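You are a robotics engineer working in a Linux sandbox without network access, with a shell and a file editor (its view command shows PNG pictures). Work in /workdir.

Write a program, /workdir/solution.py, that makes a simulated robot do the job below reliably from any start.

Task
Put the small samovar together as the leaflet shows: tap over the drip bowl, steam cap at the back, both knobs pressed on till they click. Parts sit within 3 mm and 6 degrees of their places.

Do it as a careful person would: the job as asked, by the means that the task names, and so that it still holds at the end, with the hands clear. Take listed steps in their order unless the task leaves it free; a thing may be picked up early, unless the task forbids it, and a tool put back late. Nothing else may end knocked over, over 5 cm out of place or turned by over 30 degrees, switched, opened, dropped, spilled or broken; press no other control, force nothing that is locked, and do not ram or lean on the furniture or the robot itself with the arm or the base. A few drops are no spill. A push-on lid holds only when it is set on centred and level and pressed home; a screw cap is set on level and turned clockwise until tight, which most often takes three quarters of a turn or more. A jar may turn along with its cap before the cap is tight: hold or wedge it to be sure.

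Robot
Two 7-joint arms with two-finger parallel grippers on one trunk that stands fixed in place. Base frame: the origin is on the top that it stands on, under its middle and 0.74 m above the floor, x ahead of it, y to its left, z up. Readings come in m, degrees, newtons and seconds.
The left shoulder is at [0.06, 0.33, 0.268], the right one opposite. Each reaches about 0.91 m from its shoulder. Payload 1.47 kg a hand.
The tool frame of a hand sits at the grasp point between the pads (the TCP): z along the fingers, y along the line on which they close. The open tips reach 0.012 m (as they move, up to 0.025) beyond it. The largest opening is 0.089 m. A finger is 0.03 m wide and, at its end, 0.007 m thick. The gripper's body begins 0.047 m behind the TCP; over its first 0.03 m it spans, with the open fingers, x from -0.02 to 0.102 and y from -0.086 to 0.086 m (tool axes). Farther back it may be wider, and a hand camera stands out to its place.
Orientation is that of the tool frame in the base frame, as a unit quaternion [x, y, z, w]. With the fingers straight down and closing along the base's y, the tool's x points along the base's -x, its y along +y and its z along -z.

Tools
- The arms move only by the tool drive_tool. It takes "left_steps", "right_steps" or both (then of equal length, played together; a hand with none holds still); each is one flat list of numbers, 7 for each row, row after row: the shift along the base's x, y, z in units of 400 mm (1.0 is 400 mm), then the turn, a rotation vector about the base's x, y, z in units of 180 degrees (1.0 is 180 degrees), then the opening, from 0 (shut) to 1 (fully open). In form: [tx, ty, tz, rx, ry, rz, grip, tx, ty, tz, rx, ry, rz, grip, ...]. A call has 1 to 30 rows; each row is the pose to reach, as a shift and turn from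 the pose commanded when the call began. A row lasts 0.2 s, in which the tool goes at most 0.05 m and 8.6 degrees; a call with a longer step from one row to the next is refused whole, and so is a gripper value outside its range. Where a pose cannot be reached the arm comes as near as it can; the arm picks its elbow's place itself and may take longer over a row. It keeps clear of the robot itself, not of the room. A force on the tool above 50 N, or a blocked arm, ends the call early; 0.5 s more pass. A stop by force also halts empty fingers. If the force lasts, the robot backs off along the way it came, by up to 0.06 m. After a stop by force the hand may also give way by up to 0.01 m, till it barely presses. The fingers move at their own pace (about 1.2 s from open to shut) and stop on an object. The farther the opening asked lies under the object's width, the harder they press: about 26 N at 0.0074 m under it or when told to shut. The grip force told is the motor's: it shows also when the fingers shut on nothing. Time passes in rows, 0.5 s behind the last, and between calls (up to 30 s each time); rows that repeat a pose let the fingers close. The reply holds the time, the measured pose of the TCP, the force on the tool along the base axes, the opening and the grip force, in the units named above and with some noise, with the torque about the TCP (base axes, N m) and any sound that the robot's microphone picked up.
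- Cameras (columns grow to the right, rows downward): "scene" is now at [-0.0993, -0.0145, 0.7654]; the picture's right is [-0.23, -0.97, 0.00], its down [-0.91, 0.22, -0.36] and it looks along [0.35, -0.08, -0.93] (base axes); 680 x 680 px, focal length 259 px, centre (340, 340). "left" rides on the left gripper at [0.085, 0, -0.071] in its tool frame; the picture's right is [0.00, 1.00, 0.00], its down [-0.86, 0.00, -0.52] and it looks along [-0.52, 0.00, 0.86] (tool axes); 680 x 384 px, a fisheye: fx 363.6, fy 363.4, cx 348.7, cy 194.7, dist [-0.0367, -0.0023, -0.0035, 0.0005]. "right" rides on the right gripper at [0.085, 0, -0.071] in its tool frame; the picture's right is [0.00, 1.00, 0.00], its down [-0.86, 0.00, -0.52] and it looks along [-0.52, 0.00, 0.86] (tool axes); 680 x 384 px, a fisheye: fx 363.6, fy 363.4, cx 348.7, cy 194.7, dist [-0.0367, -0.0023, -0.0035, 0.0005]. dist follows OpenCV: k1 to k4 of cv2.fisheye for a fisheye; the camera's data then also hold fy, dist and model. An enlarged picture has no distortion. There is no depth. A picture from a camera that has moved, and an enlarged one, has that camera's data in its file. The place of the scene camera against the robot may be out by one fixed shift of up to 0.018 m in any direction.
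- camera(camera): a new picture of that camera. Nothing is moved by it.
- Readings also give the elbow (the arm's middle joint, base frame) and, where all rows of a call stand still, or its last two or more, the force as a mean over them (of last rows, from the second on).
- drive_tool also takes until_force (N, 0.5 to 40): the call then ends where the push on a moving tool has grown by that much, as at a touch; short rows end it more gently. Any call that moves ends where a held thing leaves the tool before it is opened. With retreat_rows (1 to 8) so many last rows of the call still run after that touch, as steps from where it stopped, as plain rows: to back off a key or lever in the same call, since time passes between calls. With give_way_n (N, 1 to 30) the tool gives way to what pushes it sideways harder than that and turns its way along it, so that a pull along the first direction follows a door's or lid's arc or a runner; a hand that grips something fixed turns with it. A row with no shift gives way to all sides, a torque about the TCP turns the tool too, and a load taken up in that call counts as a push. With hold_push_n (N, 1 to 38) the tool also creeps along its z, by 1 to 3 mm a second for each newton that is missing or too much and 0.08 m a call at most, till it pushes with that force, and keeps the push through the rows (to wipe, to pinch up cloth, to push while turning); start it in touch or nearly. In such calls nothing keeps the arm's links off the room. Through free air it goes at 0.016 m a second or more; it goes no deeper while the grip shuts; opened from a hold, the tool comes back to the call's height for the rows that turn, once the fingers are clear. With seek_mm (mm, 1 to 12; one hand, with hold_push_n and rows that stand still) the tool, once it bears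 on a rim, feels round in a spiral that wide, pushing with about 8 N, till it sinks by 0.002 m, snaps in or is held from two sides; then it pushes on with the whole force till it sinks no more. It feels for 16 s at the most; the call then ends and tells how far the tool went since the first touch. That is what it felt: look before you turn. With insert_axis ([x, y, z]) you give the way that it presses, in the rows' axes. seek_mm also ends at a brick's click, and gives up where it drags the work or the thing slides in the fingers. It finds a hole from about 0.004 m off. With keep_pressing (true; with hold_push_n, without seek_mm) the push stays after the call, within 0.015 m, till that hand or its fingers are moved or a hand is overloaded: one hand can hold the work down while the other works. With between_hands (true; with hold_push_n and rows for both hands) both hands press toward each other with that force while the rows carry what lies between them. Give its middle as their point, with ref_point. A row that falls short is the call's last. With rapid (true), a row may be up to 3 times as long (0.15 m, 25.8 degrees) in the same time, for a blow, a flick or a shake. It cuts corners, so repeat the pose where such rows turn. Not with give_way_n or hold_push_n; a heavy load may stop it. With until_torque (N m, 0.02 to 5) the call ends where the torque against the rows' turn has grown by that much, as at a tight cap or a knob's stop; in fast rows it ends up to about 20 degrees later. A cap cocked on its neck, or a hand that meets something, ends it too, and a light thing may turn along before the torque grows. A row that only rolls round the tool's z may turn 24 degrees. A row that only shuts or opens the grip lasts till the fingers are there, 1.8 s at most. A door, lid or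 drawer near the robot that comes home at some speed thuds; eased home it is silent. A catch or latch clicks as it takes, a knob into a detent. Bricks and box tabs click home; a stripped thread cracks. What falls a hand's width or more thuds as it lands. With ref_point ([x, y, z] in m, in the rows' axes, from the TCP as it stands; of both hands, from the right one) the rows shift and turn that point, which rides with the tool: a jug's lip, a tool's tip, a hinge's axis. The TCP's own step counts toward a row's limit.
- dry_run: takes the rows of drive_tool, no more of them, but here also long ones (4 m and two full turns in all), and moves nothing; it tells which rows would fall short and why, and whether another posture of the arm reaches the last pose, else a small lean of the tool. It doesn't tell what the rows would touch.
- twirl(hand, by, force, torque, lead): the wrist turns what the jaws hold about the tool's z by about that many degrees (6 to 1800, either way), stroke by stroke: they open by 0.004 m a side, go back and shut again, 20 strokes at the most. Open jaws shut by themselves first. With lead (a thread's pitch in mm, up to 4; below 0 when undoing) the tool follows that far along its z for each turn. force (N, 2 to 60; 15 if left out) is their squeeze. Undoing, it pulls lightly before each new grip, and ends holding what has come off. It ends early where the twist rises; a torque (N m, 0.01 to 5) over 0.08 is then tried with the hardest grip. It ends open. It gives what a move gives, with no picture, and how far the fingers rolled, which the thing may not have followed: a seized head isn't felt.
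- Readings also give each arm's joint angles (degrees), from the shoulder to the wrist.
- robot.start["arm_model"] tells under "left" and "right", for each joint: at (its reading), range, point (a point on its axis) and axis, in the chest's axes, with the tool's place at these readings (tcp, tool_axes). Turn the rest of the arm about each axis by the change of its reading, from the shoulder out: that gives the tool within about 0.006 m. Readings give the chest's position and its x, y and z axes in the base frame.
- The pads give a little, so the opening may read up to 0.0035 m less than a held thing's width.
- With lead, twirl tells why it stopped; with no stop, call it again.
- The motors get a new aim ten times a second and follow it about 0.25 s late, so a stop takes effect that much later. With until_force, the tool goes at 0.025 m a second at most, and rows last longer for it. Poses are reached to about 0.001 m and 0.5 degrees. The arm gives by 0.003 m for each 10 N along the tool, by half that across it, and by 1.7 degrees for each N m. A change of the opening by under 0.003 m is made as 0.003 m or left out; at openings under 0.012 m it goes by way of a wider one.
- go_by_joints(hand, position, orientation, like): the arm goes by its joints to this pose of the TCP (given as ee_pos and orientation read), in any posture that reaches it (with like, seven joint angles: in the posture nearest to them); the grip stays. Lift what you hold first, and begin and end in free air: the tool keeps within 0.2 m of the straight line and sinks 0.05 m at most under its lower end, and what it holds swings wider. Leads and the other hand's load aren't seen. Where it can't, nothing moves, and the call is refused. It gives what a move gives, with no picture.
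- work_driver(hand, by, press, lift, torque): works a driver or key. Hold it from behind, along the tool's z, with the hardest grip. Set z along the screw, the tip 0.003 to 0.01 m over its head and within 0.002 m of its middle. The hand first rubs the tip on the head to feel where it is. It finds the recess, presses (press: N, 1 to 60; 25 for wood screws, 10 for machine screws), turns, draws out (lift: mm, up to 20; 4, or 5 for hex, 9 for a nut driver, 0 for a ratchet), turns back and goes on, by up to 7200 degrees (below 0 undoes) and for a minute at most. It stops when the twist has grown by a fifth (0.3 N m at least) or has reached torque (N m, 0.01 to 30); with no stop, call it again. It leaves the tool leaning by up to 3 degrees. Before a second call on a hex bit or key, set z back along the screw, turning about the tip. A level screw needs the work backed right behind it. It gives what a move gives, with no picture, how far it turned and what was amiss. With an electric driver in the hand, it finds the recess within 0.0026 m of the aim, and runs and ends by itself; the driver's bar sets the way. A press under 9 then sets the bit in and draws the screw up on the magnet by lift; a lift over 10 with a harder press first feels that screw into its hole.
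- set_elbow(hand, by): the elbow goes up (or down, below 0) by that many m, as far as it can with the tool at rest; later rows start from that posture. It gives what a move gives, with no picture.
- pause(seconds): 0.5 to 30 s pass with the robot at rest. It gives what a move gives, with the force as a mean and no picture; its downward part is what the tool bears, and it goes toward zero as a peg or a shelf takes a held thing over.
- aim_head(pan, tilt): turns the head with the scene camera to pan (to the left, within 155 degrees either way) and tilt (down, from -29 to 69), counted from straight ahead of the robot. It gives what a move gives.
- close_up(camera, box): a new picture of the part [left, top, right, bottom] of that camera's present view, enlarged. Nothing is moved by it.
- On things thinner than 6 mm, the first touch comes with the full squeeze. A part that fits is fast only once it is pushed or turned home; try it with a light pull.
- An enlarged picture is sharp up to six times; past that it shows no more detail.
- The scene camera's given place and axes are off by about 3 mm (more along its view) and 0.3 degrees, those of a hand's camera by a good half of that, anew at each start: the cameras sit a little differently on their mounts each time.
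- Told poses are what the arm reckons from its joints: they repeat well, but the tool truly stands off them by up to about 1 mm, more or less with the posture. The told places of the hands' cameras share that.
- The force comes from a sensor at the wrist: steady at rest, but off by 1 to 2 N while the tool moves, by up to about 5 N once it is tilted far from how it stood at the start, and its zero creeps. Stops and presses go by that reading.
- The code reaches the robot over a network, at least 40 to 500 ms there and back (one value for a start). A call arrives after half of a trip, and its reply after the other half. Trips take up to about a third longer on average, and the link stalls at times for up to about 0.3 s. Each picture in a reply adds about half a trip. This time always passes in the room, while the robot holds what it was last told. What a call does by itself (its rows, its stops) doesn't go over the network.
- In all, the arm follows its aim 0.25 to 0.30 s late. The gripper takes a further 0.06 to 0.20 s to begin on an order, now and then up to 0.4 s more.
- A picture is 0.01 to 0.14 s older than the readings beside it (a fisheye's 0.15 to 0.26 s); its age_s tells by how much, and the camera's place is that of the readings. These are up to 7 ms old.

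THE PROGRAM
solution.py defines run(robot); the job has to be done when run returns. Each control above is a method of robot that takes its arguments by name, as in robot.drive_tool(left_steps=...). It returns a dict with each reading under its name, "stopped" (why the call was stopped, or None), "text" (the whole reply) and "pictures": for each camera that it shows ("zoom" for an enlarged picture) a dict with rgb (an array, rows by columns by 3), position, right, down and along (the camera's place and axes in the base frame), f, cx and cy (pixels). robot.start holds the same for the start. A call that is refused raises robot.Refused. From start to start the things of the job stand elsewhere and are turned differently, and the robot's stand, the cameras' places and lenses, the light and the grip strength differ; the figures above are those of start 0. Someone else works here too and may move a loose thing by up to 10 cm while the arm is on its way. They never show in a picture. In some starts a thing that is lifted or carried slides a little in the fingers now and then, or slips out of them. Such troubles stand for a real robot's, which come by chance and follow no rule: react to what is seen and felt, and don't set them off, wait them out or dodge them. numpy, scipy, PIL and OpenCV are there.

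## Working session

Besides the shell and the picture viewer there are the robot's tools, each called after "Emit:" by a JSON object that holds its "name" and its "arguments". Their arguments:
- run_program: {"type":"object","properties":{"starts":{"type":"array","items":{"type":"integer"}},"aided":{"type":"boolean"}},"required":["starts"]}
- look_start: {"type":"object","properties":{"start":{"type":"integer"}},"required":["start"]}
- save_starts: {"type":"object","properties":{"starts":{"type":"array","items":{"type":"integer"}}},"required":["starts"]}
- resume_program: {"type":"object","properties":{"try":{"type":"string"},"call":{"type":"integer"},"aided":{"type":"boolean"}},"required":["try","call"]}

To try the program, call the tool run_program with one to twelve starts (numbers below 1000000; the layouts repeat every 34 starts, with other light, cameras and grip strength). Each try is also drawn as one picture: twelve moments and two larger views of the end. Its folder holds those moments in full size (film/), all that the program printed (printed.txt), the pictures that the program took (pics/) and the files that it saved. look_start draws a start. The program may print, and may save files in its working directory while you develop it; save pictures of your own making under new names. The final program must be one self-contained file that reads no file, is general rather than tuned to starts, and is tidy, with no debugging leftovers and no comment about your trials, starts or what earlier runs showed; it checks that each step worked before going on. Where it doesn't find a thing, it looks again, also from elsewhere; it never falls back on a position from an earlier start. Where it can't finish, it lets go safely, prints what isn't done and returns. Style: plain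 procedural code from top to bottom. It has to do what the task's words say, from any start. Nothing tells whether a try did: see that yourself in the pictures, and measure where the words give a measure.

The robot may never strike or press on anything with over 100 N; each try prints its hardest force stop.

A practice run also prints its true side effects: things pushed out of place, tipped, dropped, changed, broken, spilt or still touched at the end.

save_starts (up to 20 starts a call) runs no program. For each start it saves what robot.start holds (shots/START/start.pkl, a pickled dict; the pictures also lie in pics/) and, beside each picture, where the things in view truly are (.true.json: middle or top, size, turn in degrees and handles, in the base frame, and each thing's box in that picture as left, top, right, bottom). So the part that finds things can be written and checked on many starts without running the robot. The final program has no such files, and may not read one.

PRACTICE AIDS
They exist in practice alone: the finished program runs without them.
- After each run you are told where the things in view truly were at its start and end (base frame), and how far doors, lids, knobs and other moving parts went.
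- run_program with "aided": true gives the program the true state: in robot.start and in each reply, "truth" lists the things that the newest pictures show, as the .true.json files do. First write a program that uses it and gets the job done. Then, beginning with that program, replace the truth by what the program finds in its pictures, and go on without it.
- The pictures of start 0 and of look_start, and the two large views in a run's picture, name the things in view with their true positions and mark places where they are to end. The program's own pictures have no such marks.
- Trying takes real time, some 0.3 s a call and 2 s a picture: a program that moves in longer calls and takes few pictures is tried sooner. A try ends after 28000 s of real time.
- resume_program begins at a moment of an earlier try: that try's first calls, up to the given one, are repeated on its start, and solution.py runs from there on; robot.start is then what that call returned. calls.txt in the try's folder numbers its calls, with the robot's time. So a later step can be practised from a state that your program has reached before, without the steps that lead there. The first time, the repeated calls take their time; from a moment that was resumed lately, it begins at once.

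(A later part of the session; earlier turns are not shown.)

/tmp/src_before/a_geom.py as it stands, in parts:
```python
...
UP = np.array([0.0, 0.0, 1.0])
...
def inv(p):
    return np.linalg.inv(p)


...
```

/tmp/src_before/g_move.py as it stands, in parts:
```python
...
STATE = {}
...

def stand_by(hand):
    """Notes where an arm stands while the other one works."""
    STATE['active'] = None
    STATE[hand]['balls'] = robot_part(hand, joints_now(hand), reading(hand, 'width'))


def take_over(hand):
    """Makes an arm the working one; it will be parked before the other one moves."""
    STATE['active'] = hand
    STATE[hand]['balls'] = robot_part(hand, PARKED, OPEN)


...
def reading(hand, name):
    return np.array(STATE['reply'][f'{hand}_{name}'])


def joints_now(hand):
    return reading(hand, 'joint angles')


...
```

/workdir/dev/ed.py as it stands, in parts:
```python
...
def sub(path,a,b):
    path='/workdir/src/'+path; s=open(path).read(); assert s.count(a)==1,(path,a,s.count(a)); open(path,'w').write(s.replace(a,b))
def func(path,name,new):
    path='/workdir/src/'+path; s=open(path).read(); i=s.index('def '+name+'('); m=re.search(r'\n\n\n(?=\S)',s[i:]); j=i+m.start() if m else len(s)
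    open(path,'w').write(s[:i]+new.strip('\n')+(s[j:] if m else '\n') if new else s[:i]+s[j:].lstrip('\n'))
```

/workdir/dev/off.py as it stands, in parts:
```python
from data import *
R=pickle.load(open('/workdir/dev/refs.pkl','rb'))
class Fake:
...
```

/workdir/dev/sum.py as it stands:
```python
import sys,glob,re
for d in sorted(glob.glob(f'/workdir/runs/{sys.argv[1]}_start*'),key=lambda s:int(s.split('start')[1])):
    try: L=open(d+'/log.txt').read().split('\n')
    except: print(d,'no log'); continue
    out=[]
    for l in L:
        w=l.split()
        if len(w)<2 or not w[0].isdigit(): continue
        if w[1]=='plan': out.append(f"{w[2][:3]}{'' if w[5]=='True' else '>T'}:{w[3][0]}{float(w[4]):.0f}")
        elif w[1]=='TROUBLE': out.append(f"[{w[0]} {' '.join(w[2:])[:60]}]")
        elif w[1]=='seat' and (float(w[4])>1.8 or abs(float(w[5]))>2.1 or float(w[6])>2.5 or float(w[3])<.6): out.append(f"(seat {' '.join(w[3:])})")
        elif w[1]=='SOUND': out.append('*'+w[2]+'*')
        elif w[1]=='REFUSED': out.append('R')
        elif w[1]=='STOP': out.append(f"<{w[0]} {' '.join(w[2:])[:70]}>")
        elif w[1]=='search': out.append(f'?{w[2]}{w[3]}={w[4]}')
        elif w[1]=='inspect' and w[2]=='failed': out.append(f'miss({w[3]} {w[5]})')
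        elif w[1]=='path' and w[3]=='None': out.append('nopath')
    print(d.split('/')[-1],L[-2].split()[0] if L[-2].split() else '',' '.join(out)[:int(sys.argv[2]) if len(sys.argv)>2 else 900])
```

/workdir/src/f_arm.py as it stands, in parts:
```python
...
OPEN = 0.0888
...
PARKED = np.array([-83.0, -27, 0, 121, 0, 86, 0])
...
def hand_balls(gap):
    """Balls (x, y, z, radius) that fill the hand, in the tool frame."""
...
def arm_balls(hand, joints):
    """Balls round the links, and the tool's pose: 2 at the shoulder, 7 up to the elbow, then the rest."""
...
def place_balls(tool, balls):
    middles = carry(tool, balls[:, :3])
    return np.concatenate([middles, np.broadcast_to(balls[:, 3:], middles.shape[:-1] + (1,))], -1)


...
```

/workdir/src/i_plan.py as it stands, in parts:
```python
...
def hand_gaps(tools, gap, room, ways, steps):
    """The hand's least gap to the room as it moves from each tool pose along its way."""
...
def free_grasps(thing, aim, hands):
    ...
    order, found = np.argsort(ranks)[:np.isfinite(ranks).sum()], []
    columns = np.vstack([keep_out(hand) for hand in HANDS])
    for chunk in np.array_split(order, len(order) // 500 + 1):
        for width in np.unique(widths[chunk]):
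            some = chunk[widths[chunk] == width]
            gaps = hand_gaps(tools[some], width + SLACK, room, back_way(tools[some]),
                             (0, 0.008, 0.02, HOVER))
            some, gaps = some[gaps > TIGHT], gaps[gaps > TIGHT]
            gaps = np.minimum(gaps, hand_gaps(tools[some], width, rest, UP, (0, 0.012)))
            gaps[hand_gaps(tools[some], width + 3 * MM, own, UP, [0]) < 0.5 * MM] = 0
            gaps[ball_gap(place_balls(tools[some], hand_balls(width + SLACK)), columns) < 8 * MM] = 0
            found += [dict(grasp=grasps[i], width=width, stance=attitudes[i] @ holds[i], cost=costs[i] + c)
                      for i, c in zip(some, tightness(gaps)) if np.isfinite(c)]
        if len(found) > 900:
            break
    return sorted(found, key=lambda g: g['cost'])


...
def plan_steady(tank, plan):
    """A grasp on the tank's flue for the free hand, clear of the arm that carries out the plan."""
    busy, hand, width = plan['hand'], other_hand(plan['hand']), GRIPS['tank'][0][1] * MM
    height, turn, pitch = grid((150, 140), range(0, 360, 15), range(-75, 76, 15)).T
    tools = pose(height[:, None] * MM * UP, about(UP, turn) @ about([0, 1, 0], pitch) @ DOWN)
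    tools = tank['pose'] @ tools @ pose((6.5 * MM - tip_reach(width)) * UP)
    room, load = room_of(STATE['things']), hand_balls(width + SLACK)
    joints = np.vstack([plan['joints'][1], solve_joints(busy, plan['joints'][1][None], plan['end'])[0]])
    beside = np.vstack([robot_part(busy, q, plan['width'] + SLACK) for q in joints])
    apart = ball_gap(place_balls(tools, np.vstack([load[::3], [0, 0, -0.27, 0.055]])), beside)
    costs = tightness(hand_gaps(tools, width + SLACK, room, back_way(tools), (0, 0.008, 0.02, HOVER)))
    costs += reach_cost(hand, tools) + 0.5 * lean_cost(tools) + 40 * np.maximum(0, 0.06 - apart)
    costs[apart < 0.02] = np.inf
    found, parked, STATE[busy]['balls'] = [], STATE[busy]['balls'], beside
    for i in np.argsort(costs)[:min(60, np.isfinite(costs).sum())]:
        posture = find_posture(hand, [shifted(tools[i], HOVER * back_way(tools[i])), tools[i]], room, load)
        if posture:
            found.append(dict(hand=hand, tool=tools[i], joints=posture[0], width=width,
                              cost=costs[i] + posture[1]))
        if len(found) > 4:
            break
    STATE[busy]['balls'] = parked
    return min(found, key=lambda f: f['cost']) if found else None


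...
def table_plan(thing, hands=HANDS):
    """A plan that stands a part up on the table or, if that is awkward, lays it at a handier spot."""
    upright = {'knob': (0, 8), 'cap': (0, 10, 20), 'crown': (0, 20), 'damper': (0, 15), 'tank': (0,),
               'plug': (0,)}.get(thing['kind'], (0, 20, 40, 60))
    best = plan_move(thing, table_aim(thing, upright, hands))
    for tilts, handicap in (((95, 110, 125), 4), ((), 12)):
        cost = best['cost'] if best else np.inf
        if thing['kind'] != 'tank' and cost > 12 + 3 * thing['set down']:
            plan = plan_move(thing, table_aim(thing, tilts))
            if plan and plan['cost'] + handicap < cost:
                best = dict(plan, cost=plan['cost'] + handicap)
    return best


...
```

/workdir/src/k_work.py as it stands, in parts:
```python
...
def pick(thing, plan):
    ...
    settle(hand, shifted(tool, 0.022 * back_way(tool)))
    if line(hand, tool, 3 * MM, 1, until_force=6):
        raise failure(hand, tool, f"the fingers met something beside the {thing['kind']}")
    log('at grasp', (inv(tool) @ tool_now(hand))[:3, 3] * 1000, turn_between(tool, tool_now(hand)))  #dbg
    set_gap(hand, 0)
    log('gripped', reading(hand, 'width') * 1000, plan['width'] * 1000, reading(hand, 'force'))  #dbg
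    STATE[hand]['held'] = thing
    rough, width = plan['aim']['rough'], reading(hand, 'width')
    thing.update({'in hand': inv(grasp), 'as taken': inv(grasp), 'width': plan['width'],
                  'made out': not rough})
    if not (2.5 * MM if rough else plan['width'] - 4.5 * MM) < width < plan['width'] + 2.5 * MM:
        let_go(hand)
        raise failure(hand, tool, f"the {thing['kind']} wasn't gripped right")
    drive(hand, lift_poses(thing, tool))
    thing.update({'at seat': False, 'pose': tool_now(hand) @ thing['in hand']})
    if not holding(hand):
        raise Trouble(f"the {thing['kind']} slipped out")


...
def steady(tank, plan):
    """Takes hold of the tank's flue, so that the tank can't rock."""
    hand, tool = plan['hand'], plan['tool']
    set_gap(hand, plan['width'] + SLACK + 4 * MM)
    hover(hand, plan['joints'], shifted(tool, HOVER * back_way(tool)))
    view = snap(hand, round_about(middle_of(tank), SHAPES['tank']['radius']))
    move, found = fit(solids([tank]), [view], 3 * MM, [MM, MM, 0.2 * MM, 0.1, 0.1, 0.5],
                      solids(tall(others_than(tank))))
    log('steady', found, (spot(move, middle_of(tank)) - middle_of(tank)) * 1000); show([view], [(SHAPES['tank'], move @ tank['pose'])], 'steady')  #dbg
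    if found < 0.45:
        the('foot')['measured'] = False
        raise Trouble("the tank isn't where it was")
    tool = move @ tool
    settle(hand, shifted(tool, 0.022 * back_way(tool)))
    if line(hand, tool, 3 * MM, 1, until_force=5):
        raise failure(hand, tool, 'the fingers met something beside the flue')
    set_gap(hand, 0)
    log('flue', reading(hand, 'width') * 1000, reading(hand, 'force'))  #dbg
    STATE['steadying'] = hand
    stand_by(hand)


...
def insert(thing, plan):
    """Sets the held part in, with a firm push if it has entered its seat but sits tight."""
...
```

```bash
cd /workdir && cat > /tmp/e3.py <<'E'
import sys; sys.path.insert(0,'/workdir/dev')
from ed import *
func('f_arm.py','robot_part','''
def robot_part(hand, joints, gap, spare=0):
    """Balls round one arm and its hand, larger by spare."""
    links, tool = arm_balls(hand, joints[None])
    grip = hand_balls(gap)
    return np.vstack([links[0], place_balls(tool[0], grip[grip[:, 3] > 0.005])]) + [0, 0, 0, spare]
''')
sub('g_move.py','''def stand_by(hand):''','''def stand_by(hand, spare=0.02):''')
sub('g_move.py','''robot_part(hand, joints_now(hand), reading(hand, 'width'))''','''robot_part(hand, joints_now(hand), reading(hand, 'width'), spare)''')
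sub('g_move.py','''robot_part(hand, PARKED, OPEN)''','''robot_part(hand, PARKED, OPEN, 0.02)''')
sub('k_work.py','''    STATE['steadying'] = hand
    stand_by(hand)''','''    STATE['steadying'] = hand
    stand_by(hand, 0)''')
sub('i_plan.py','''            gaps = np.minimum(gaps, hand_gaps(tools[some], width, rest, UP, (0, 0.012)))
''','''            for shut in {width, 0.018 if aim['rough'] else width}:
                gaps = np.minimum(gaps, hand_gaps(tools[some], shut, rest, UP, (0, 0.012)))
''')
sub('i_plan.py','''    for tilts, handicap in (((95, 110, 125), 4), ((), 12)):
        cost = best['cost'] if best else np.inf
        if thing['kind'] != 'tank' and cost > 12 + 3 * thing['set down']:
''','''    for tilts, handicap in (((95, 110, 125), 4), ((), 18)):
        cost = best['cost'] if best else np.inf
        if thing['kind'] != 'tank' and cost > max(12, handicap) + 3 * thing['set down']:
''')
sub('k_work.py','''    thing.update({'in hand': inv(grasp), 'as taken': inv(grasp), 'width': plan['width'],
                  'made out': not rough})
''','''    thing.update({'in hand': inv(grasp), 'as taken': inv(grasp), 'made out': not rough,
                  'width': width if rough else plan['width']})
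''')
E
python /tmp/e3.py && python build.py dev/x_dbg.py && cd dev && export OMP_NUM_THREADS=1 OPENBLAS_NUM_THREADS=1 && python why.py 10:cap 10:grate; grep -n "def park" -A8 ../src/h_look.py; grep -A14 "plan cap left" ../runs/032_start10/log.txt | cut -c1-140 | head -48
```

```text
== 10:cap [ 0.1426 -0.2679  0.0161] [-0.8048 -0.0493 -0.5915] low -0.00034338313178278526
[(27, 'parts board'), (51, 'damper'), (143, 'knob'), (162, 'knob')]
seat 24 grasps 0 [] NONE
table 120 grasps 0 [] NONE
lying 120 grasps 0 [] NONE
rough 120 grasps 5 [(5.9, 30, [0.3, 0.8], 101)] l7.7 30>30 T126
== 10:grate [0.1747 0.3472 0.0092] [-0.0003  0.0029  1.    ] low 0.009081367503039768
[(17, 'tank board'), (109, 'bowl'), (129, 'foot'), (243, 'tank')]
seat 24 grasps 1251 [(0.7, 15, [1.6, 1.5], 24), (0.7, 15, [1.7, 2.0], 24), (2.0, 37, [1.9, 2.5], 24), (2.6, 45, [1.2, 1.9], 24), (3.1, 45, [0.7, 0.8], 0)] l4.0 23>22
table 120 grasps 1251 [(0.7, 15, [1.6, 1.5], 119), (0.8, 15, [1.7, 2.0], 119), (2.1, 37, [1.9, 2.5], 120), (2.6, 45, [1.2, 1.9], 119), (3.1, 45, [0.7, 0.8], 111)] l4.3 23>23 T0
lying 120 grasps 1034 [(2.8, 30, [1.0, 0.5], 54), (2.8, 30, [0.5, inf], 54), (3.2, 45, [1.3, 0.6], 0), (3.4, 45, [0.7, 0.2], 107), (3.7, 45, [0.7, 0.0], 107)] r5.0 45>50 T95
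rough 120 grasps 498 [(0.7, 20, [1.2, inf], 113), (0.9, 20, [1.4, inf], 113), (2.3, 50, [0.8, inf], 101), (3.0, 30, [0.5, 0.8], 103), (3.7, 30, [0.5, inf], 96)] l3.8 30>30 T0
103:def park(hand):
104-    """Takes a hand out to its side, high above everything."""
105-    take_over(hand)
106-    spare = shifted(forward(hand, PARKED[None])[2], np.outer((0.04, 0.08, 0.12), UP))
107-    done = go_by(hand, PARKED, room_for(hand)) or go_to(hand, spare)
108-    stand_by(hand)
109-    return done
110-
111-
612 plan cap left 19.36 False 30.00 30.00 [0.34 -0.08 0.04] None
628 path left 4 [79 28 -4.00 111 51 36 80]
641 before grasp 0.95 [-0.31 0.43 -0.01]
645 at grasp [-0.19 0.30 0.17] 0.25
647 gripped 23.10 24.00 [0.20 -0.40 -0.10]
648 path left 4 [47 20 -2.00 122 44 47 57]
656 set down None [0.12 0.07 -0.54]
668 inspect cap 2 0.76 0.71 [0.3488 -0.0697 0.0177 t87.1 y8.2]
668 plan cap left 6.84 False 5.61 62.50 [0.36 -0.07 0.04] None
691 before grasp 0.80 [-0.06 -0.48 0.11]
695 at grasp [0.45 0.23 -0.06] 0.19
696 gripped 17.90 17.80 [0.30 -0.80 0.10]
698 path left 4 [32 28 -1.00 123 77 66 -148]
706 TROUBLE the cap slipped out
720 inspect failed cap 2 0
741 search cap 0 0.76 [0.4006 -0.0076 0.0085 t95.7 y-6.3]
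753 inspect cap 2 0.74 0.67 [0.4004 -0.0071 0.0099 t90.4 y-2.1]
753 plan cap right 7.67 False 60.57 10.00 [0.38 -0.13 0.04] None
767 path left 4 [-83 -27 0.00 121 0.00 86 0.00]
777 path right 4 [-52 35 75 151 146 25 153]
787 before grasp 0.79 [0.28 -0.25 -0.09]
791 at grasp [-0.28 0.08 -0.58] 0.20
793 gripped 17.90 17.80 [0.10 -0.10 -0.20]
```

Emit:
{"name": "run_program", "arguments": {"starts": [20,21,22,23,24,25,26,27]}}

```text
start 20: the program ran to its end; ended at 1257 s after 727 calls; force stops 0; side effects: none; picture: runs/033_start20/film.png
truly, at the start (base frame, m): samovar foot middle [0.334, -0.203, 0.03], turned 121.0 degrees; samovar tank middle [0.429, 0.19, 0.089], turned 142.0 degrees; drip bowl middle [0.232, 0.102, 0.024], turned -103.0 degrees; fire grate middle [0.428, -0.016, 0.026], turned 119.0 degrees; tap plug middle [0.239, -0.501, 0.036], turned 55.0 degrees; samovar cover middle [0.401, -0.495, 0.024], turned -5.0 degrees; steam cap middle [0.254, -0.616, 0.021], turned 74.0 degrees; samovar crown middle [0.389, -0.668, 0.026], turned -4.0 degrees; flue damper middle [0.19, -0.608, 0.024], turned -38.0 degrees; cover knob middle [0.372, -0.347, 0.009], turned -109.0 degrees; cover knob middle [0.298, -0.539, 0.019], turned -17.0 degrees; samovar leaflet middle [0.631, -0.152, 0.133], turned -89.0 degrees; samovar tank board middle [0.329, 0.091, 0.011], turned -79.0 degrees
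truly, at the end (base frame, m): samovar foot middle [0.334, -0.203, 0.03], turned 121.0 degrees; samovar tank middle [0.33, -0.205, 0.128], turned 122.0 degrees; drip bowl middle [0.392, -0.167, 0.022], turned -146.0 degrees; tap plug middle [0.381, -0.173, 0.109], turned 122.0 degrees; samovar cover middle [0.31, -0.217, 0.168], turned 122.0 degrees; steam cap middle [0.274, -0.239, 0.177], turned 106.0 degrees; samovar crown middle [0.31, -0.217, 0.202], turned 27.0 degrees; flue damper middle [0.309, -0.217, 0.22], turned 102.0 degrees; cover knob middle [0.287, -0.18, 0.178], turned 161.0 degrees; cover knob middle [0.333, -0.253, 0.178], turned -45.0 degrees

start 21: the program ran to its end; ended at 1147 s after 828 calls; force stops 0; side effects: none; picture: runs/033_start21/film.png
truly, at the start (base frame, m): samovar foot middle [0.339, 0.1, 0.03], turned 104.0 degrees; samovar tank middle [0.36, 0.494, 0.089], turned 111.0 degrees; drip bowl middle [0.179, 0.461, 0.024], turned 91.0 degrees; fire grate middle [0.168, 0.318, 0.026], turned -153.0 degrees; tap plug middle [0.511, -0.25, 0.007], turned -95.0 degrees; samovar cover middle [0.38, -0.23, 0.024], turned -90.0 degrees; steam cap middle [0.191, -0.368, 0.021], turned -117.0 degrees; samovar crown middle [0.258, -0.175, 0.029], turned 79.0 degrees; flue damper middle [0.37, -0.372, 0.029], turned 167.0 degrees; cover knob middle [0.171, -0.125, 0.009], turned 69.0 degrees; cover knob middle [0.185, -0.308, 0.019], turned 3.0 degrees; samovar tank board middle [0.281, 0.37, 0.011], turned -86.0 degrees; samovar parts board middle [0.31, -0.275, 0.015], turned -90.0 degrees
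truly, at the end (base frame, m): samovar foot middle [0.339, 0.1, 0.03], turned 104.0 degrees; samovar tank middle [0.335, 0.099, 0.128], turned 104.0 degrees; drip bowl middle [0.405, 0.115, 0.022], turned -121.0 degrees; tap plug middle [0.392, 0.113, 0.109], turned -76.0 degrees; samovar cover middle [0.312, 0.093, 0.168], turned 104.0 degrees; steam cap middle [0.271, 0.083, 0.177], turned 48.0 degrees; samovar crown middle [0.312, 0.093, 0.202], turned -162.0 degrees; flue damper middle [0.311, 0.093, 0.22], turned -149.0 degrees; cover knob middle [0.323, 0.051, 0.178], turned 16.0 degrees; cover knob middle [0.302, 0.135, 0.178], turned -118.0 degrees

start 22: the program ran to its end; ended at 1064 s after 779 calls; force stops 0; side effects: none; picture: runs/033_start22/film.png
truly, at the start (base frame, m): samovar foot middle [0.238, -0.196, 0.03], turned -115.0 degrees; samovar tank middle [0.473, 0.191, 0.089], turned 139.0 degrees; drip bowl middle [0.241, 0.201, 0.024], turned -112.0 degrees; fire grate middle [0.224, -0.04, 0.024], turned -74.0 degrees; tap plug middle [0.431, -0.402, 0.036], turned -88.0 degrees; samovar cover middle [0.504, -0.541, 0.022], turned -150.0 degrees; steam cap middle [0.269, -0.663, 0.021], turned -128.0 degrees; samovar crown middle [0.231, -0.45, 0.029], turned 169.0 degrees; flue damper middle [0.198, -0.55, 0.029], turned -170.0 degrees; cover knob middle [0.307, -0.321, 0.01], turned 97.0 degrees; cover knob middle [0.315, -0.542, 0.018], turned -88.0 degrees; samovar leaflet middle [0.628, -0.215, 0.133], turned -90.0 degrees; samovar tank board middle [0.353, 0.109, 0.011], turned -85.0 degrees
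truly, at the end (base frame, m): samovar foot middle [0.238, -0.196, 0.03], turned -115.0 degrees; samovar tank middle [0.242, -0.197, 0.128], turned -115.0 degrees; drip bowl middle [0.176, -0.168, 0.022], turned -107.0 degrees; tap plug middle [0.188, -0.172, 0.109], turned -116.0 degrees; samovar cover middle [0.265, -0.207, 0.168], turned -116.0 degrees; steam cap middle [0.303, -0.226, 0.177], turned 42.0 degrees; samovar crown middle [0.264, -0.207, 0.202], turned -172.0 degrees; flue damper middle [0.264, -0.206, 0.22], turned -89.0 degrees; cover knob middle [0.246, -0.246, 0.178], turned 148.0 degrees; cover knob middle [0.283, -0.169, 0.178], turned -67.0 degrees; samovar parts board middle [0.341, -0.534, 0.015], turned -88.0 degrees
the grate may have been moved

start 23: the program ran to its end; ended at 1262 s after 715 calls; force stops 0; side effects: none; picture: runs/033_start23/film.png
truly, at the start (base frame, m): samovar foot middle [0.31, -0.184, 0.03], turned 85.0 degrees; samovar tank middle [0.352, 0.205, 0.089], turned -28.0 degrees; drip bowl middle [0.169, 0.17, 0.024], turned 178.0 degrees; fire grate middle [0.11, 0.062, 0.022], turned -125.0 degrees; tap plug middle [0.405, -0.489, 0.036], turned 177.0 degrees; samovar cover middle [0.377, -0.385, 0.024], turned -8.0 degrees; steam cap middle [0.166, -0.471, 0.021], turned 164.0 degrees; samovar crown middle [0.327, -0.509, 0.029], turned -180.0 degrees; flue damper middle [0.24, -0.546, 0.029], turned -138.0 degrees; cover knob middle [0.291, -0.382, 0.019], turned -25.0 degrees; cover knob middle [0.274, -0.419, 0.022], turned -93.0 degrees; samovar leaflet middle [0.578, -0.165, 0.133], turned -90.0 degrees; samovar tank board middle [0.278, 0.138, 0.011], turned -92.0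 degrees
truly, at the end (base frame, m): samovar foot middle [0.31, -0.184, 0.03], turned 85.0 degrees; samovar tank middle [0.304, -0.183, 0.128], turned 86.0 degrees; drip bowl middle [0.377, -0.191, 0.022], turned 96.0 degrees; tap plug middle [0.364, -0.187, 0.109], turned -94.0 degrees; samovar cover middle [0.28, -0.181, 0.168], turned 85.0 degrees; steam cap middle [0.238, -0.177, 0.177], turned -171.0 degrees; samovar crown middle [0.281, -0.181, 0.202], turned 26.0 degrees; flue damper middle [0.28, -0.181, 0.22], turned -52.0 degrees; cover knob middle [0.284, -0.138, 0.178], turned 132.0 degrees; cover knob middle [0.277, -0.224, 0.178], turned -125.0 degrees
the left arm finds no way
the knob may have been moved

start 24: the program ran to its end; ended at 1103 s after 716 calls; force stops 0; side effects: none; picture: runs/033_start24/film.png
truly, at the start (base frame, m): samovar foot middle [0.299, -0.2, 0.03], turned 137.0 degrees; samovar tank middle [0.442, 0.148, 0.089], turned -137.0 degrees; drip bowl middle [0.234, 0.194, 0.024], turned -85.0 degrees; fire grate middle [0.225, 0.06, 0.026], turned 67.0 degrees; tap plug middle [0.517, -0.606, 0.027], turned -64.0 degrees; samovar cover middle [0.44, -0.478, 0.024], turned 96.0 degrees; steam cap middle [0.342, -0.575, 0.021], turned -52.0 degrees; samovar crown middle [0.233, -0.44, 0.029], turned -96.0 degrees; flue damper middle [0.193, -0.608, 0.024], turned 32.0 degrees; cover knob middle [0.317, -0.367, 0.009], turned 76.0 degrees; cover knob middle [0.248, -0.505, 0.019], turned 47.0 degrees; samovar leaflet middle [0.628, -0.215, 0.133], turned -90.0 degrees; samovar tank board middle [0.349, 0.081, 0.011], turned -94.0 degrees; samovar parts board middle [0.36, -0.525, 0.015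], turned -90.0 degrees
truly, at the end (base frame, m): samovar foot middle [0.299, -0.2, 0.03], turned 137.0 degrees; samovar tank middle [0.296, -0.204, 0.128], turned 137.0 degrees; drip bowl middle [0.345, -0.151, 0.022], turned -82.0 degrees; tap plug middle [0.336, -0.16, 0.109], turned -43.0 degrees; samovar cover middle [0.28, -0.221, 0.168], turned 137.0 degrees; steam cap middle [0.251, -0.253, 0.177], turned 116.0 degrees; samovar crown middle [0.28, -0.221, 0.202], turned 161.0 degrees; flue damper middle [0.28, -0.222, 0.22], turned 93.0 degrees; cover knob middle [0.248, -0.192, 0.178], turned 139.0 degrees; cover knob middle [0.311, -0.25, 0.178], turned -119.0 degrees

start 25: the program ran to its end; ended at 1262 s after 683 calls; force stops 0; side effects: none; picture: runs/033_start25/film.png
truly, at the start (base frame, m): samovar foot middle [0.306, 0.085, 0.03], turned 94.0 degrees; samovar tank middle [0.4, 0.451, 0.089], turned 86.0 degrees; drip bowl middle [0.221, 0.449, 0.024], turned -72.0 degrees; fire grate middle [0.179, 0.28, 0.026], turned 8.0 degrees; tap plug middle [0.212, -0.308, 0.036], turned -115.0 degrees; samovar cover middle [0.38, -0.23, 0.024], turned -90.0 degrees; steam cap middle [0.181, -0.368, 0.021], turned -25.0 degrees; samovar crown middle [0.168, -0.222, 0.029], turned -80.0 degrees; flue damper middle [0.253, -0.164, 0.029], turned -37.0 degrees; cover knob middle [0.148, -0.151, 0.012], turned 180.0 degrees; cover knob middle [0.275, -0.245, 0.022], turned -90.0 degrees; samovar leaflet middle [0.578, 0.035, 0.133], turned -90.0 degrees; samovar parts board middle [0.31, -0.275, 0.015], turned -90.0 degrees; samovar tank board middle [0.315, 0.339, 0.011], turned -90.0 degrees
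truly, at the end (base frame, m): samovar foot middle [0.306, 0.085, 0.03], turned 94.0 degrees; samovar tank middle [0.3, 0.084, 0.128], turned 94.0 degrees; samovar cover middle [0.277, 0.082, 0.168], turned 94.0 degrees; steam cap middle [0.234, 0.08, 0.177], turned -81.0 degrees; samovar crown middle [0.277, 0.082, 0.202], turned -47.0 degrees; flue damper middle [0.276, 0.083, 0.22], turned -139.0 degrees; cover knob middle [0.274, 0.125, 0.178], turned 44.0 degrees; cover knob middle [0.28, 0.04, 0.178], turned -102.0 degrees

start 26: the program ran to its end; ended at 2672 s after 1890 calls; force stops 0; side effects: none; picture: runs/033_start26/film.png
truly, at the start (base frame, m): samovar foot middle [0.262, -0.153, 0.03], turned 103.0 degrees; samovar tank middle [0.361, 0.173, 0.089], turned -88.0 degrees; drip bowl middle [0.156, 0.147, 0.024], turned -61.0 degrees; fire grate middle [0.132, 0.013, 0.026], turned 34.0 degrees; tap plug middle [0.273, -0.634, 0.036], turned 58.0 degrees; samovar cover middle [0.305, -0.473, 0.024], turned -179.0 degrees; steam cap middle [0.197, -0.628, 0.021], turned 118.0 degrees; samovar crown middle [0.156, -0.536, 0.029], turned -59.0 degrees; flue damper middle [0.123, -0.616, 0.029], turned 149.0 degrees; cover knob middle [0.334, -0.373, 0.009], turned 64.0 degrees; cover knob middle [0.208, -0.471, 0.019], turned -16.0 degrees; samovar leaflet middle [0.528, -0.215, 0.133], turned -90.0 degrees; samovar tank board middle [0.257, 0.118, 0.011], turned -86.0 degrees
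truly, at the end (base frame, m): samovar foot middle [0.262, -0.153, 0.03], turned 103.0 degrees; samovar tank middle [0.257, -0.153, 0.128], turned 103.0 degrees; drip bowl middle [0.328, -0.138, 0.022], turned -90.0 degrees; tap plug middle [0.315, -0.14, 0.109], turned -76.0 degrees; samovar cover middle [0.234, -0.159, 0.168], turned 103.0 degrees; steam cap middle [0.192, -0.169, 0.177], turned -94.0 degrees; samovar crown middle [0.156, -0.536, 0.029], turned -59.0 degrees; flue damper middle [0.123, -0.616, 0.029], turned 149.0 degrees; cover knob middle [0.224, -0.117, 0.178], turned 92.0 degrees; samovar parts board middle [0.26, -0.525, 0.015], turned -90.0 degrees; samovar leaflet middle [0.305, -0.522, 0.053], turned -84.0 degrees
the knob is nowhere to be seen
the knob is nowhere to be seen
the knob is nowhere to be seen
the knob is nowhere to be seen
the knob is nowhere to be seen
the knob is nowhere to be seen
the knob is nowhere to be seen
the knob is nowhere to be seen
the knob is nowhere to be seen
the knob is nowhere to be seen
the knob is nowhere to be seen
the knob is nowhere to be seen
not done: knob, crown, damper

start 27: the program ran to its end; ended at 1096 s after 703 calls; force stops 0; side effects: none; picture: runs/033_start27/film.png
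truly, at the start (base frame, m): samovar foot middle [0.36, -0.234, 0.03], turned 23.0 degrees; samovar tank middle [0.435, 0.181, 0.089], turned 160.0 degrees; drip bowl middle [0.239, 0.142, 0.024], turned -87.0 degrees; fire grate middle [0.21, 0.064, 0.026], turned -156.0 degrees; tap plug middle [0.44, -0.713, 0.007], turned -178.0 degrees; samovar cover middle [0.421, -0.447, 0.024], turned -90.0 degrees; steam cap middle [0.317, -0.596, 0.021], turned 130.0 degrees; samovar crown middle [0.233, -0.513, 0.029], turned -140.0 degrees; flue damper middle [0.49, -0.55, 0.029], turned 51.0 degrees; cover knob middle [0.326, -0.349, 0.01], turned 87.0 degrees; cover knob middle [0.411, -0.558, 0.018], turned -132.0 degrees; samovar tank board middle [0.343, 0.067, 0.011], turned -87.0 degrees; samovar leaflet middle [0.634, -0.248, 0.133], turned -90.0 degrees; samovar parts board middle [0.349, -0.54, 0.015], turned -88.0 degrees
truly, at the end (base frame, m): samovar foot middle [0.36, -0.234, 0.03], turned 23.0 degrees; samovar tank middle [0.358, -0.23, 0.128], turned 22.0 degrees; drip bowl middle [0.387, -0.296, 0.022], turned 115.0 degrees; tap plug middle [0.38, -0.285, 0.109], turned -158.0 degrees; samovar cover middle [0.35, -0.207, 0.168], turned 22.0 degrees; steam cap middle [0.334, -0.167, 0.177], turned -178.0 degrees; samovar crown middle [0.35, -0.207, 0.202], turned -118.0 degrees; flue damper middle [0.35, -0.207, 0.22], turned -33.0 degrees; cover knob middle [0.39, -0.191, 0.178], turned 2.0 degrees; cover knob middle [0.31, -0.223, 0.178], turned 107.0 degrees
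```

```bash
cd /workdir && python dev/sum.py 033 700; ls runs/033_start26/film | tr '\n' ' '
```

```text
033_start20 1248 gra:r1 bow:r0 tan:l1 plu>T:r1 plu:l4 cov:r0 cap:r1 kno>T:r7 kno:r1 *snap* kno>T:r6 R kno:r0 *snap* (seat 0.69 0.88 2.58 2.07 0) cro:r1 dam:r1
033_start21 1139 gra>T:l4 gra:l0 bow:l2 tan:l0 plu>T:r12 plu>T:r13 plu:r3 cov:r1 cap>T:r4 cap:r1 kno>T:r7 kno:r1 *snap* kno>T:l20 kno>T:l7 kno:l0 *snap* cro:l0 dam:r0
033_start22 1057 gra:r2 ?grate0=0.91 [153 the grate may have been moved] gra:r1 bow:l2 tan:l1 plu>T:r1 plu:r5 cov:r1 cap:r1 kno>T:r8 kno:r1 *snap* kno>T:r7 kno:r1 *snap* cro:r2 dam:r1
033_start23 1254 gra:l2 bow:l2 R tan:l1 plu:r3 nopath [468 the left arm finds no way] plu:r4 cov:r0 cap:r2 kno>T:r7 ?knob0=0.85 [820 the knob may have been moved] kno>T:r5 kno:l0 *snap* kno:r1 *snap* cro:r0 dam:r1
033_start24 1095 gra:r1 bow:r0 tan:r1 plu>T:r1 plu:l4 cov:r0 cap:r1 kno>T:r5 kno:l1 *snap* kno>T:r10 kno:r0 *snap* cro:r2 dam:r1
033_start25 1253 gra:l3 bow:l2 tan:l0 plu:r4 cov:r1 cap>T:r4 cap:r1 kno>T:l8 kno>T:l6 kno:l0 *snap* kno:l1 *snap* cro:l2 dam:l0
033_start26 2665 gra:l1 bow:r1 tan:l0 plu>T:r1 plu:l3 cov:r1 cap:r1 kno>T:r6 kno:l1 *snap* miss(knob 0) ?knob0=0.32 ?knob1=0.52 ?knob2=0.50 [1025 the knob is nowhere to be seen] miss(knob 0) ?knob0=0.36 ?knob1=0.49 ?knob2=0.53 [1162 the knob is nowhere to be seen] miss(knob 0) ?knob0=0.38 ?knob1=0.42 ?knob2=0.50 [1301 the knob is nowhere to be seen] miss(knob 0) ?knob0=0.36 ?knob1=0.44 ?knob2=0.53 [1440 the knob is nowhere to be seen] miss(knob 0) ?knob0=0.38 ?knob1=0.53 ?knob2=0.51 [1579 the knob is nowhere to be seen] miss(knob 0) ?knob0=0.37 ?knob1=0.47 ?knob2=0.50 [1712 the knob is nowhere to be seen] miss(knob 0) ?knob0=0.38 ?knob1=0.50 ?knob2=0.49 [1853 the knob is nowhere to be seen] miss(knob 0)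 ?kno
033_start27 1089 gra:r0 bow:r0 tan:l1 plu>T:r12 plu:r3 cov:r0 cap:r1 kno>T:r9 kno:r0 *snap* kno>T:r7 kno:r1 *snap* cro:r1 dam:r0
00_0s.png 01_48s.png 02_161s.png 03_247s.png 04_393s.png 05_608s.png 06_932s.png 07_1148s.png 08_1413s.png 09_1740s.png 10_2375s.png 11_2672s.png 
```

View /workdir/runs/033_start26/film.png

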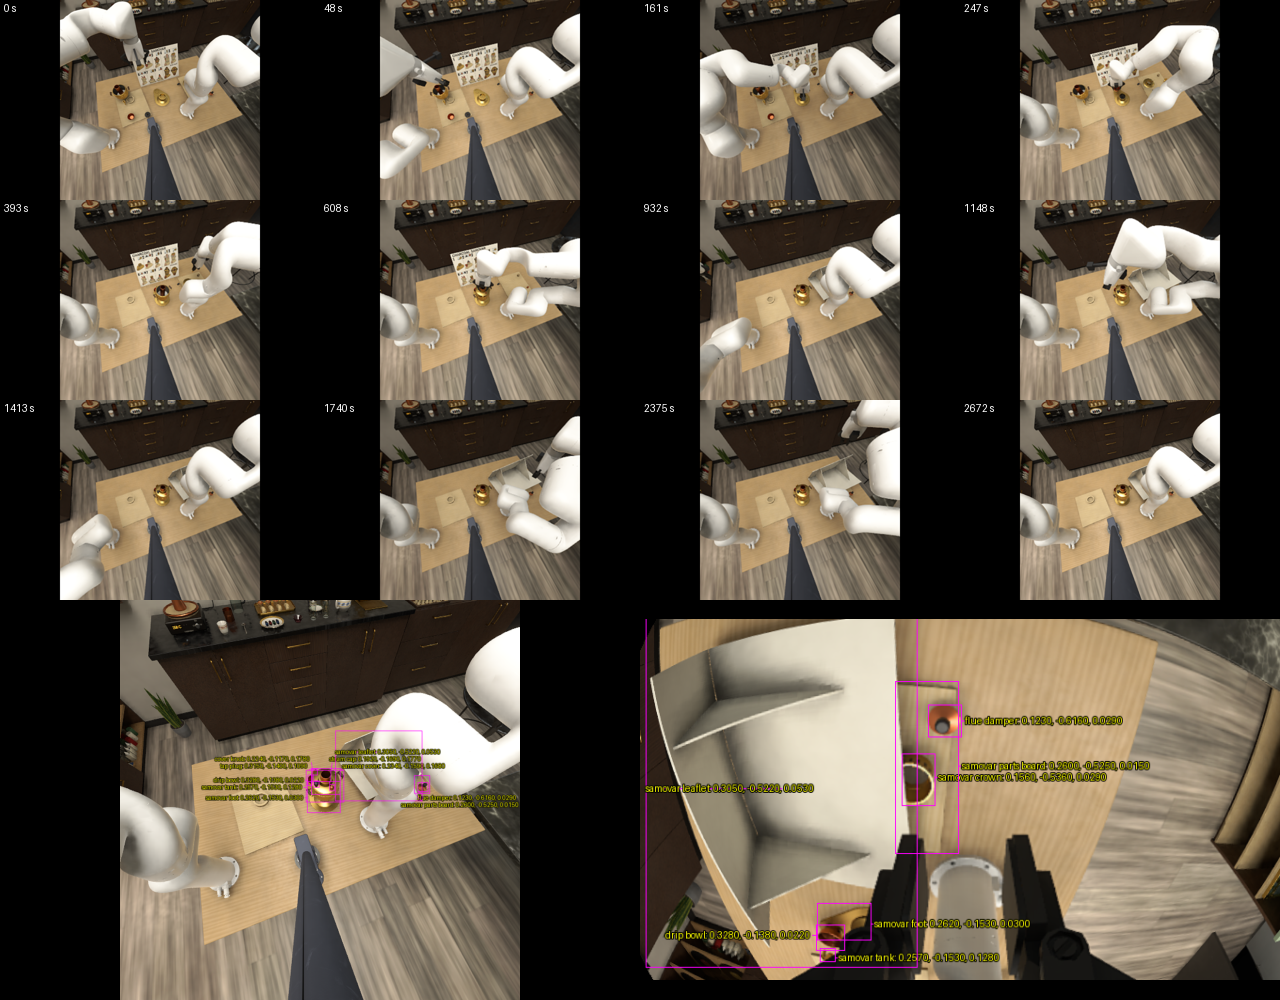

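```bash
cd /workdir && awk '$1>=385 && $1<=935' runs/033_start26/log.txt | grep -v "push\|held\|target\|height" | cut -c1-150; ls runs/033_start26/pics | wc -l; ls runs/033_start26/pics | grep -v zoom | grep png | sed -n 1,60p | tr '\n' ' '
```

```text
387 at grasp [-0.02 0.09 -0.06] 0.11
389 gripped 5.10 4.60 [-0.10 0.10 -0.30]
391 path right 3 [69 -2.00 0.00 143 0.00 39 -21]
404 set down None [-0.33 0.23 -0.40]
416 inspect plug 2 0.85 0.83 [0.1979 0.0370 0.0086 t0.1 y-90.0]
416 plan plug left 3.44 True 0.13 0.15 [0.32 -0.14 0.14] 2.79
444 before grasp 0.85 [-0.28 -0.44 -0.03]
449 at grasp [0.08 -0.30 0.35] 0.16
451 gripped 26.20 26.80 [0.10 0.00 0.70]
464 path right 4 [109 -70 -19.00 162 -47 95 -75]
475 steady 0.88 [0.24 0.16 -0.23]
481 flue 40.00 [-0.40 -0.70 -0.70]
499 inserted 0 0 [0.39 0.06 14.34] [0.30 -0.20 0.80]
532 path right 4 [41 -29 -3.00 149 -2.00 60 39]
540 path right 4 [37 -28 -0.00 149 -0.00 60 -84]
550 parent tank 0.62 [-0.10 0.82 -0.05]
550 seat plug 0.76 0.40 0.28 0.98 0.01
550 path right 4 [-28 -27 -3.00 163 -2.00 44 1.00]
564 inspect cover 2 0.82 0.89 [0.3055 -0.4733 0.0093 t0.2 y-179.1]
564 plan cover right 0.86 True 0.19 0.13 [0.23 -0.16 0.19] None
579 before grasp 0.90 [-0.21 -0.45 -0.25]
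584 at grasp [-0.16 -0.12 -0.01] 0.26
585 gripped 54.10 54.00 [0.10 -0.30 -0.40]
587 path right 4 [43 -48 1.00 148 1.00 79 75]
612 inserted 0 0 [0.29 -0.67 -0.70] [-0.50 -0.70 1.50]
615 path right 4 [43 -49 1.00 151 1.00 78 14.00]
627 parent tank 0.73 [0.00 -0.05 -0.21]
627 seat cover 0.83 0.21 -0.04 0.15 0.25
627 path right 4 [-64 -15.00 -1.00 156 -1.00 39 -5.00]
645 inspect cap 2 0.87 0.89 [0.1974 -0.6287 0.0086 t0.2 y-0.0]
645 plan cap right 1.14 True 0.19 0.17 [0.19 -0.17 0.19] None
660 before grasp 0.84 [-0.22 -0.14 -0.06]
665 at grasp [-0.08 -0.29 0.13] 0.14
667 gripped 17.90 17.80 [-0.10 -0.30 -0.30]
669 path right 4 [51 -57 -0.00 159 -0.00 78 -142]
686 inserted 0 0 [-0.12 -0.19 0.08] [-0.40 -0.30 0.70]
695 path right 4 [46 -57 3.00 153 3.00 84 -13.00]
710 parent cover 0.84 [-0.42 0.22 0.21]
710 seat cap 0.86 0.72 0.15 0.75 0
710 path right 3 [-9.00 -27 0.00 166 0.00 41 -9.00]
724 inspect knob 2 0.80 0.80 [0.3316 -0.3610 0.0069 t78.7 y2.5]
724 plan knob right 5.62 False 56.25 22.50 [0.42 0.23 0.03] None
748 path right 3 [-74 23 35 132 21 75 -157]
766 before grasp 0.78 [0.30 0.09 -0.00]
771 at grasp [-0.16 -0.49 0.35] 0.19
772 gripped 18.90 19.00 [0.60 -0.50 -0.20]
775 path right 4 [35 43 29 95 -53 35 -115]
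787 set down None [0.25 -0.16 -0.58]
814 inspect knob 2 0.72 0.66 [0.4386 0.2354 0.0011 t2.5 y0.0]
814 plan knob left 1.38 True 2.50 0.11 [0.22 -0.11 0.20] None
822 before grasp 0.67 [-0.91 -0.91 -0.14]
826 at grasp [-0.34 -0.18 -0.15] 0.39
828 gripped 18.90 19.00 [-0.10 0.20 1.10]
830 path left 4 [-13.00 28 94 114 -30 71 -164]
847 inserted 0 0 [0.56 0.62 1.53] [0.10 0.10 1.00]
852   SOUND snap
857 path left 4 [69 -1.00 1.00 112 0.00 69 10.00]
869 path left 4 [56 -0.00 13.00 111 0.00 69 -81]
876 parent cover 0.90 [0.33 -0.95 -0.01]
876 seat knob 0.76 0.29 0.55 0.58 0
899 inspect failed knob 2 0
921 search knob 0 0.32 [0.1511 -0.5224 0.0186 t47.5 y0.5]
726
000_left.png 000_right.png 000_scene.png 020_right.png 024_right.png 028_right.png 031_right.png 046_left.png 051_left.png 055_left.png 058_left.png 099_left.png 1000_left.png 1003_left.png 1011_right.png 1015_right.png 1018_right.png 1021_right.png 1037_right.png 1042_right.png 1049_right.png 1060_left.png 1064_left.png 1067_left.png 1070_left.png 1079_right.png 1083_right.png 1087_right.png 1090_right.png 1097_left.png 1101_left.png 1105_left.png 1108_left.png 1116_right.png 111_left.png 1121_right.png 1125_right.png 1128_right.png 1143_right.png 1148_right.png 1155_right.png 1165_left.png 1169_left.png 1173_left.png 1176_left.png 1185_right.png 1189_right.png 1193_right.png 1196_right.png 1203_left.png 1207_left.png 1211_left.png 1214_left.png 1222_right.png 1226_right.png 1230_right.png 1233_right.png 1249_right.png 1255_right.png 1262_right.png 
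```

```bash
cd /workdir/runs/033_start26 && python - <<'E'
import glob,cv2,numpy as np,re
T={int(l.split()[0]):float(l.split()[1]) for l in open('calls.txt') if l[0].isdigit()}
F=sorted([(int(f.split('/')[1].split('_')[0]),f) for f in glob.glob('pics/*.png') if 'zoom' not in f])
F=[(n,f) for n,f in F if 380<T.get(n,0)<925]
print([(n,T[n],f[-9:-4]) for n,f in F])
ims=[]
for n,f in F[:16]:
    im=cv2.resize(cv2.imread(f),(400,226)); cv2.putText(im,f'{n} {T[n]:.0f} {f[-9:-4]}',(3,16),0,.6,(255,0,255),2); ims.append(im)
while len(ims)%4: ims.append(0*ims[0])
cv2.imwrite('/tmp/a.png',np.vstack([np.hstack(ims[i:i+4]) for i in range(0,len(ims),4)]))
cv2.imwrite('/tmp/b.png',np.hstack([cv2.imread(f) for f in ('film/05_608s.png','film/06_932s.png')]))
E
```

```text
[(270, 444.4, 'right'), (281, 464.5, 'right'), (308, 504.3, '_left'), (338, 548.6, '_left'), (401, 644.7, 'right'), (413, 665.1, 'right'), (455, 723.2, 'right'), (468, 766.1, 'right'), (516, 841.0, 'right'), (527, 855.9, 'right'), (551, 892.2, '_left'), (564, 909.6, '_left')]
```

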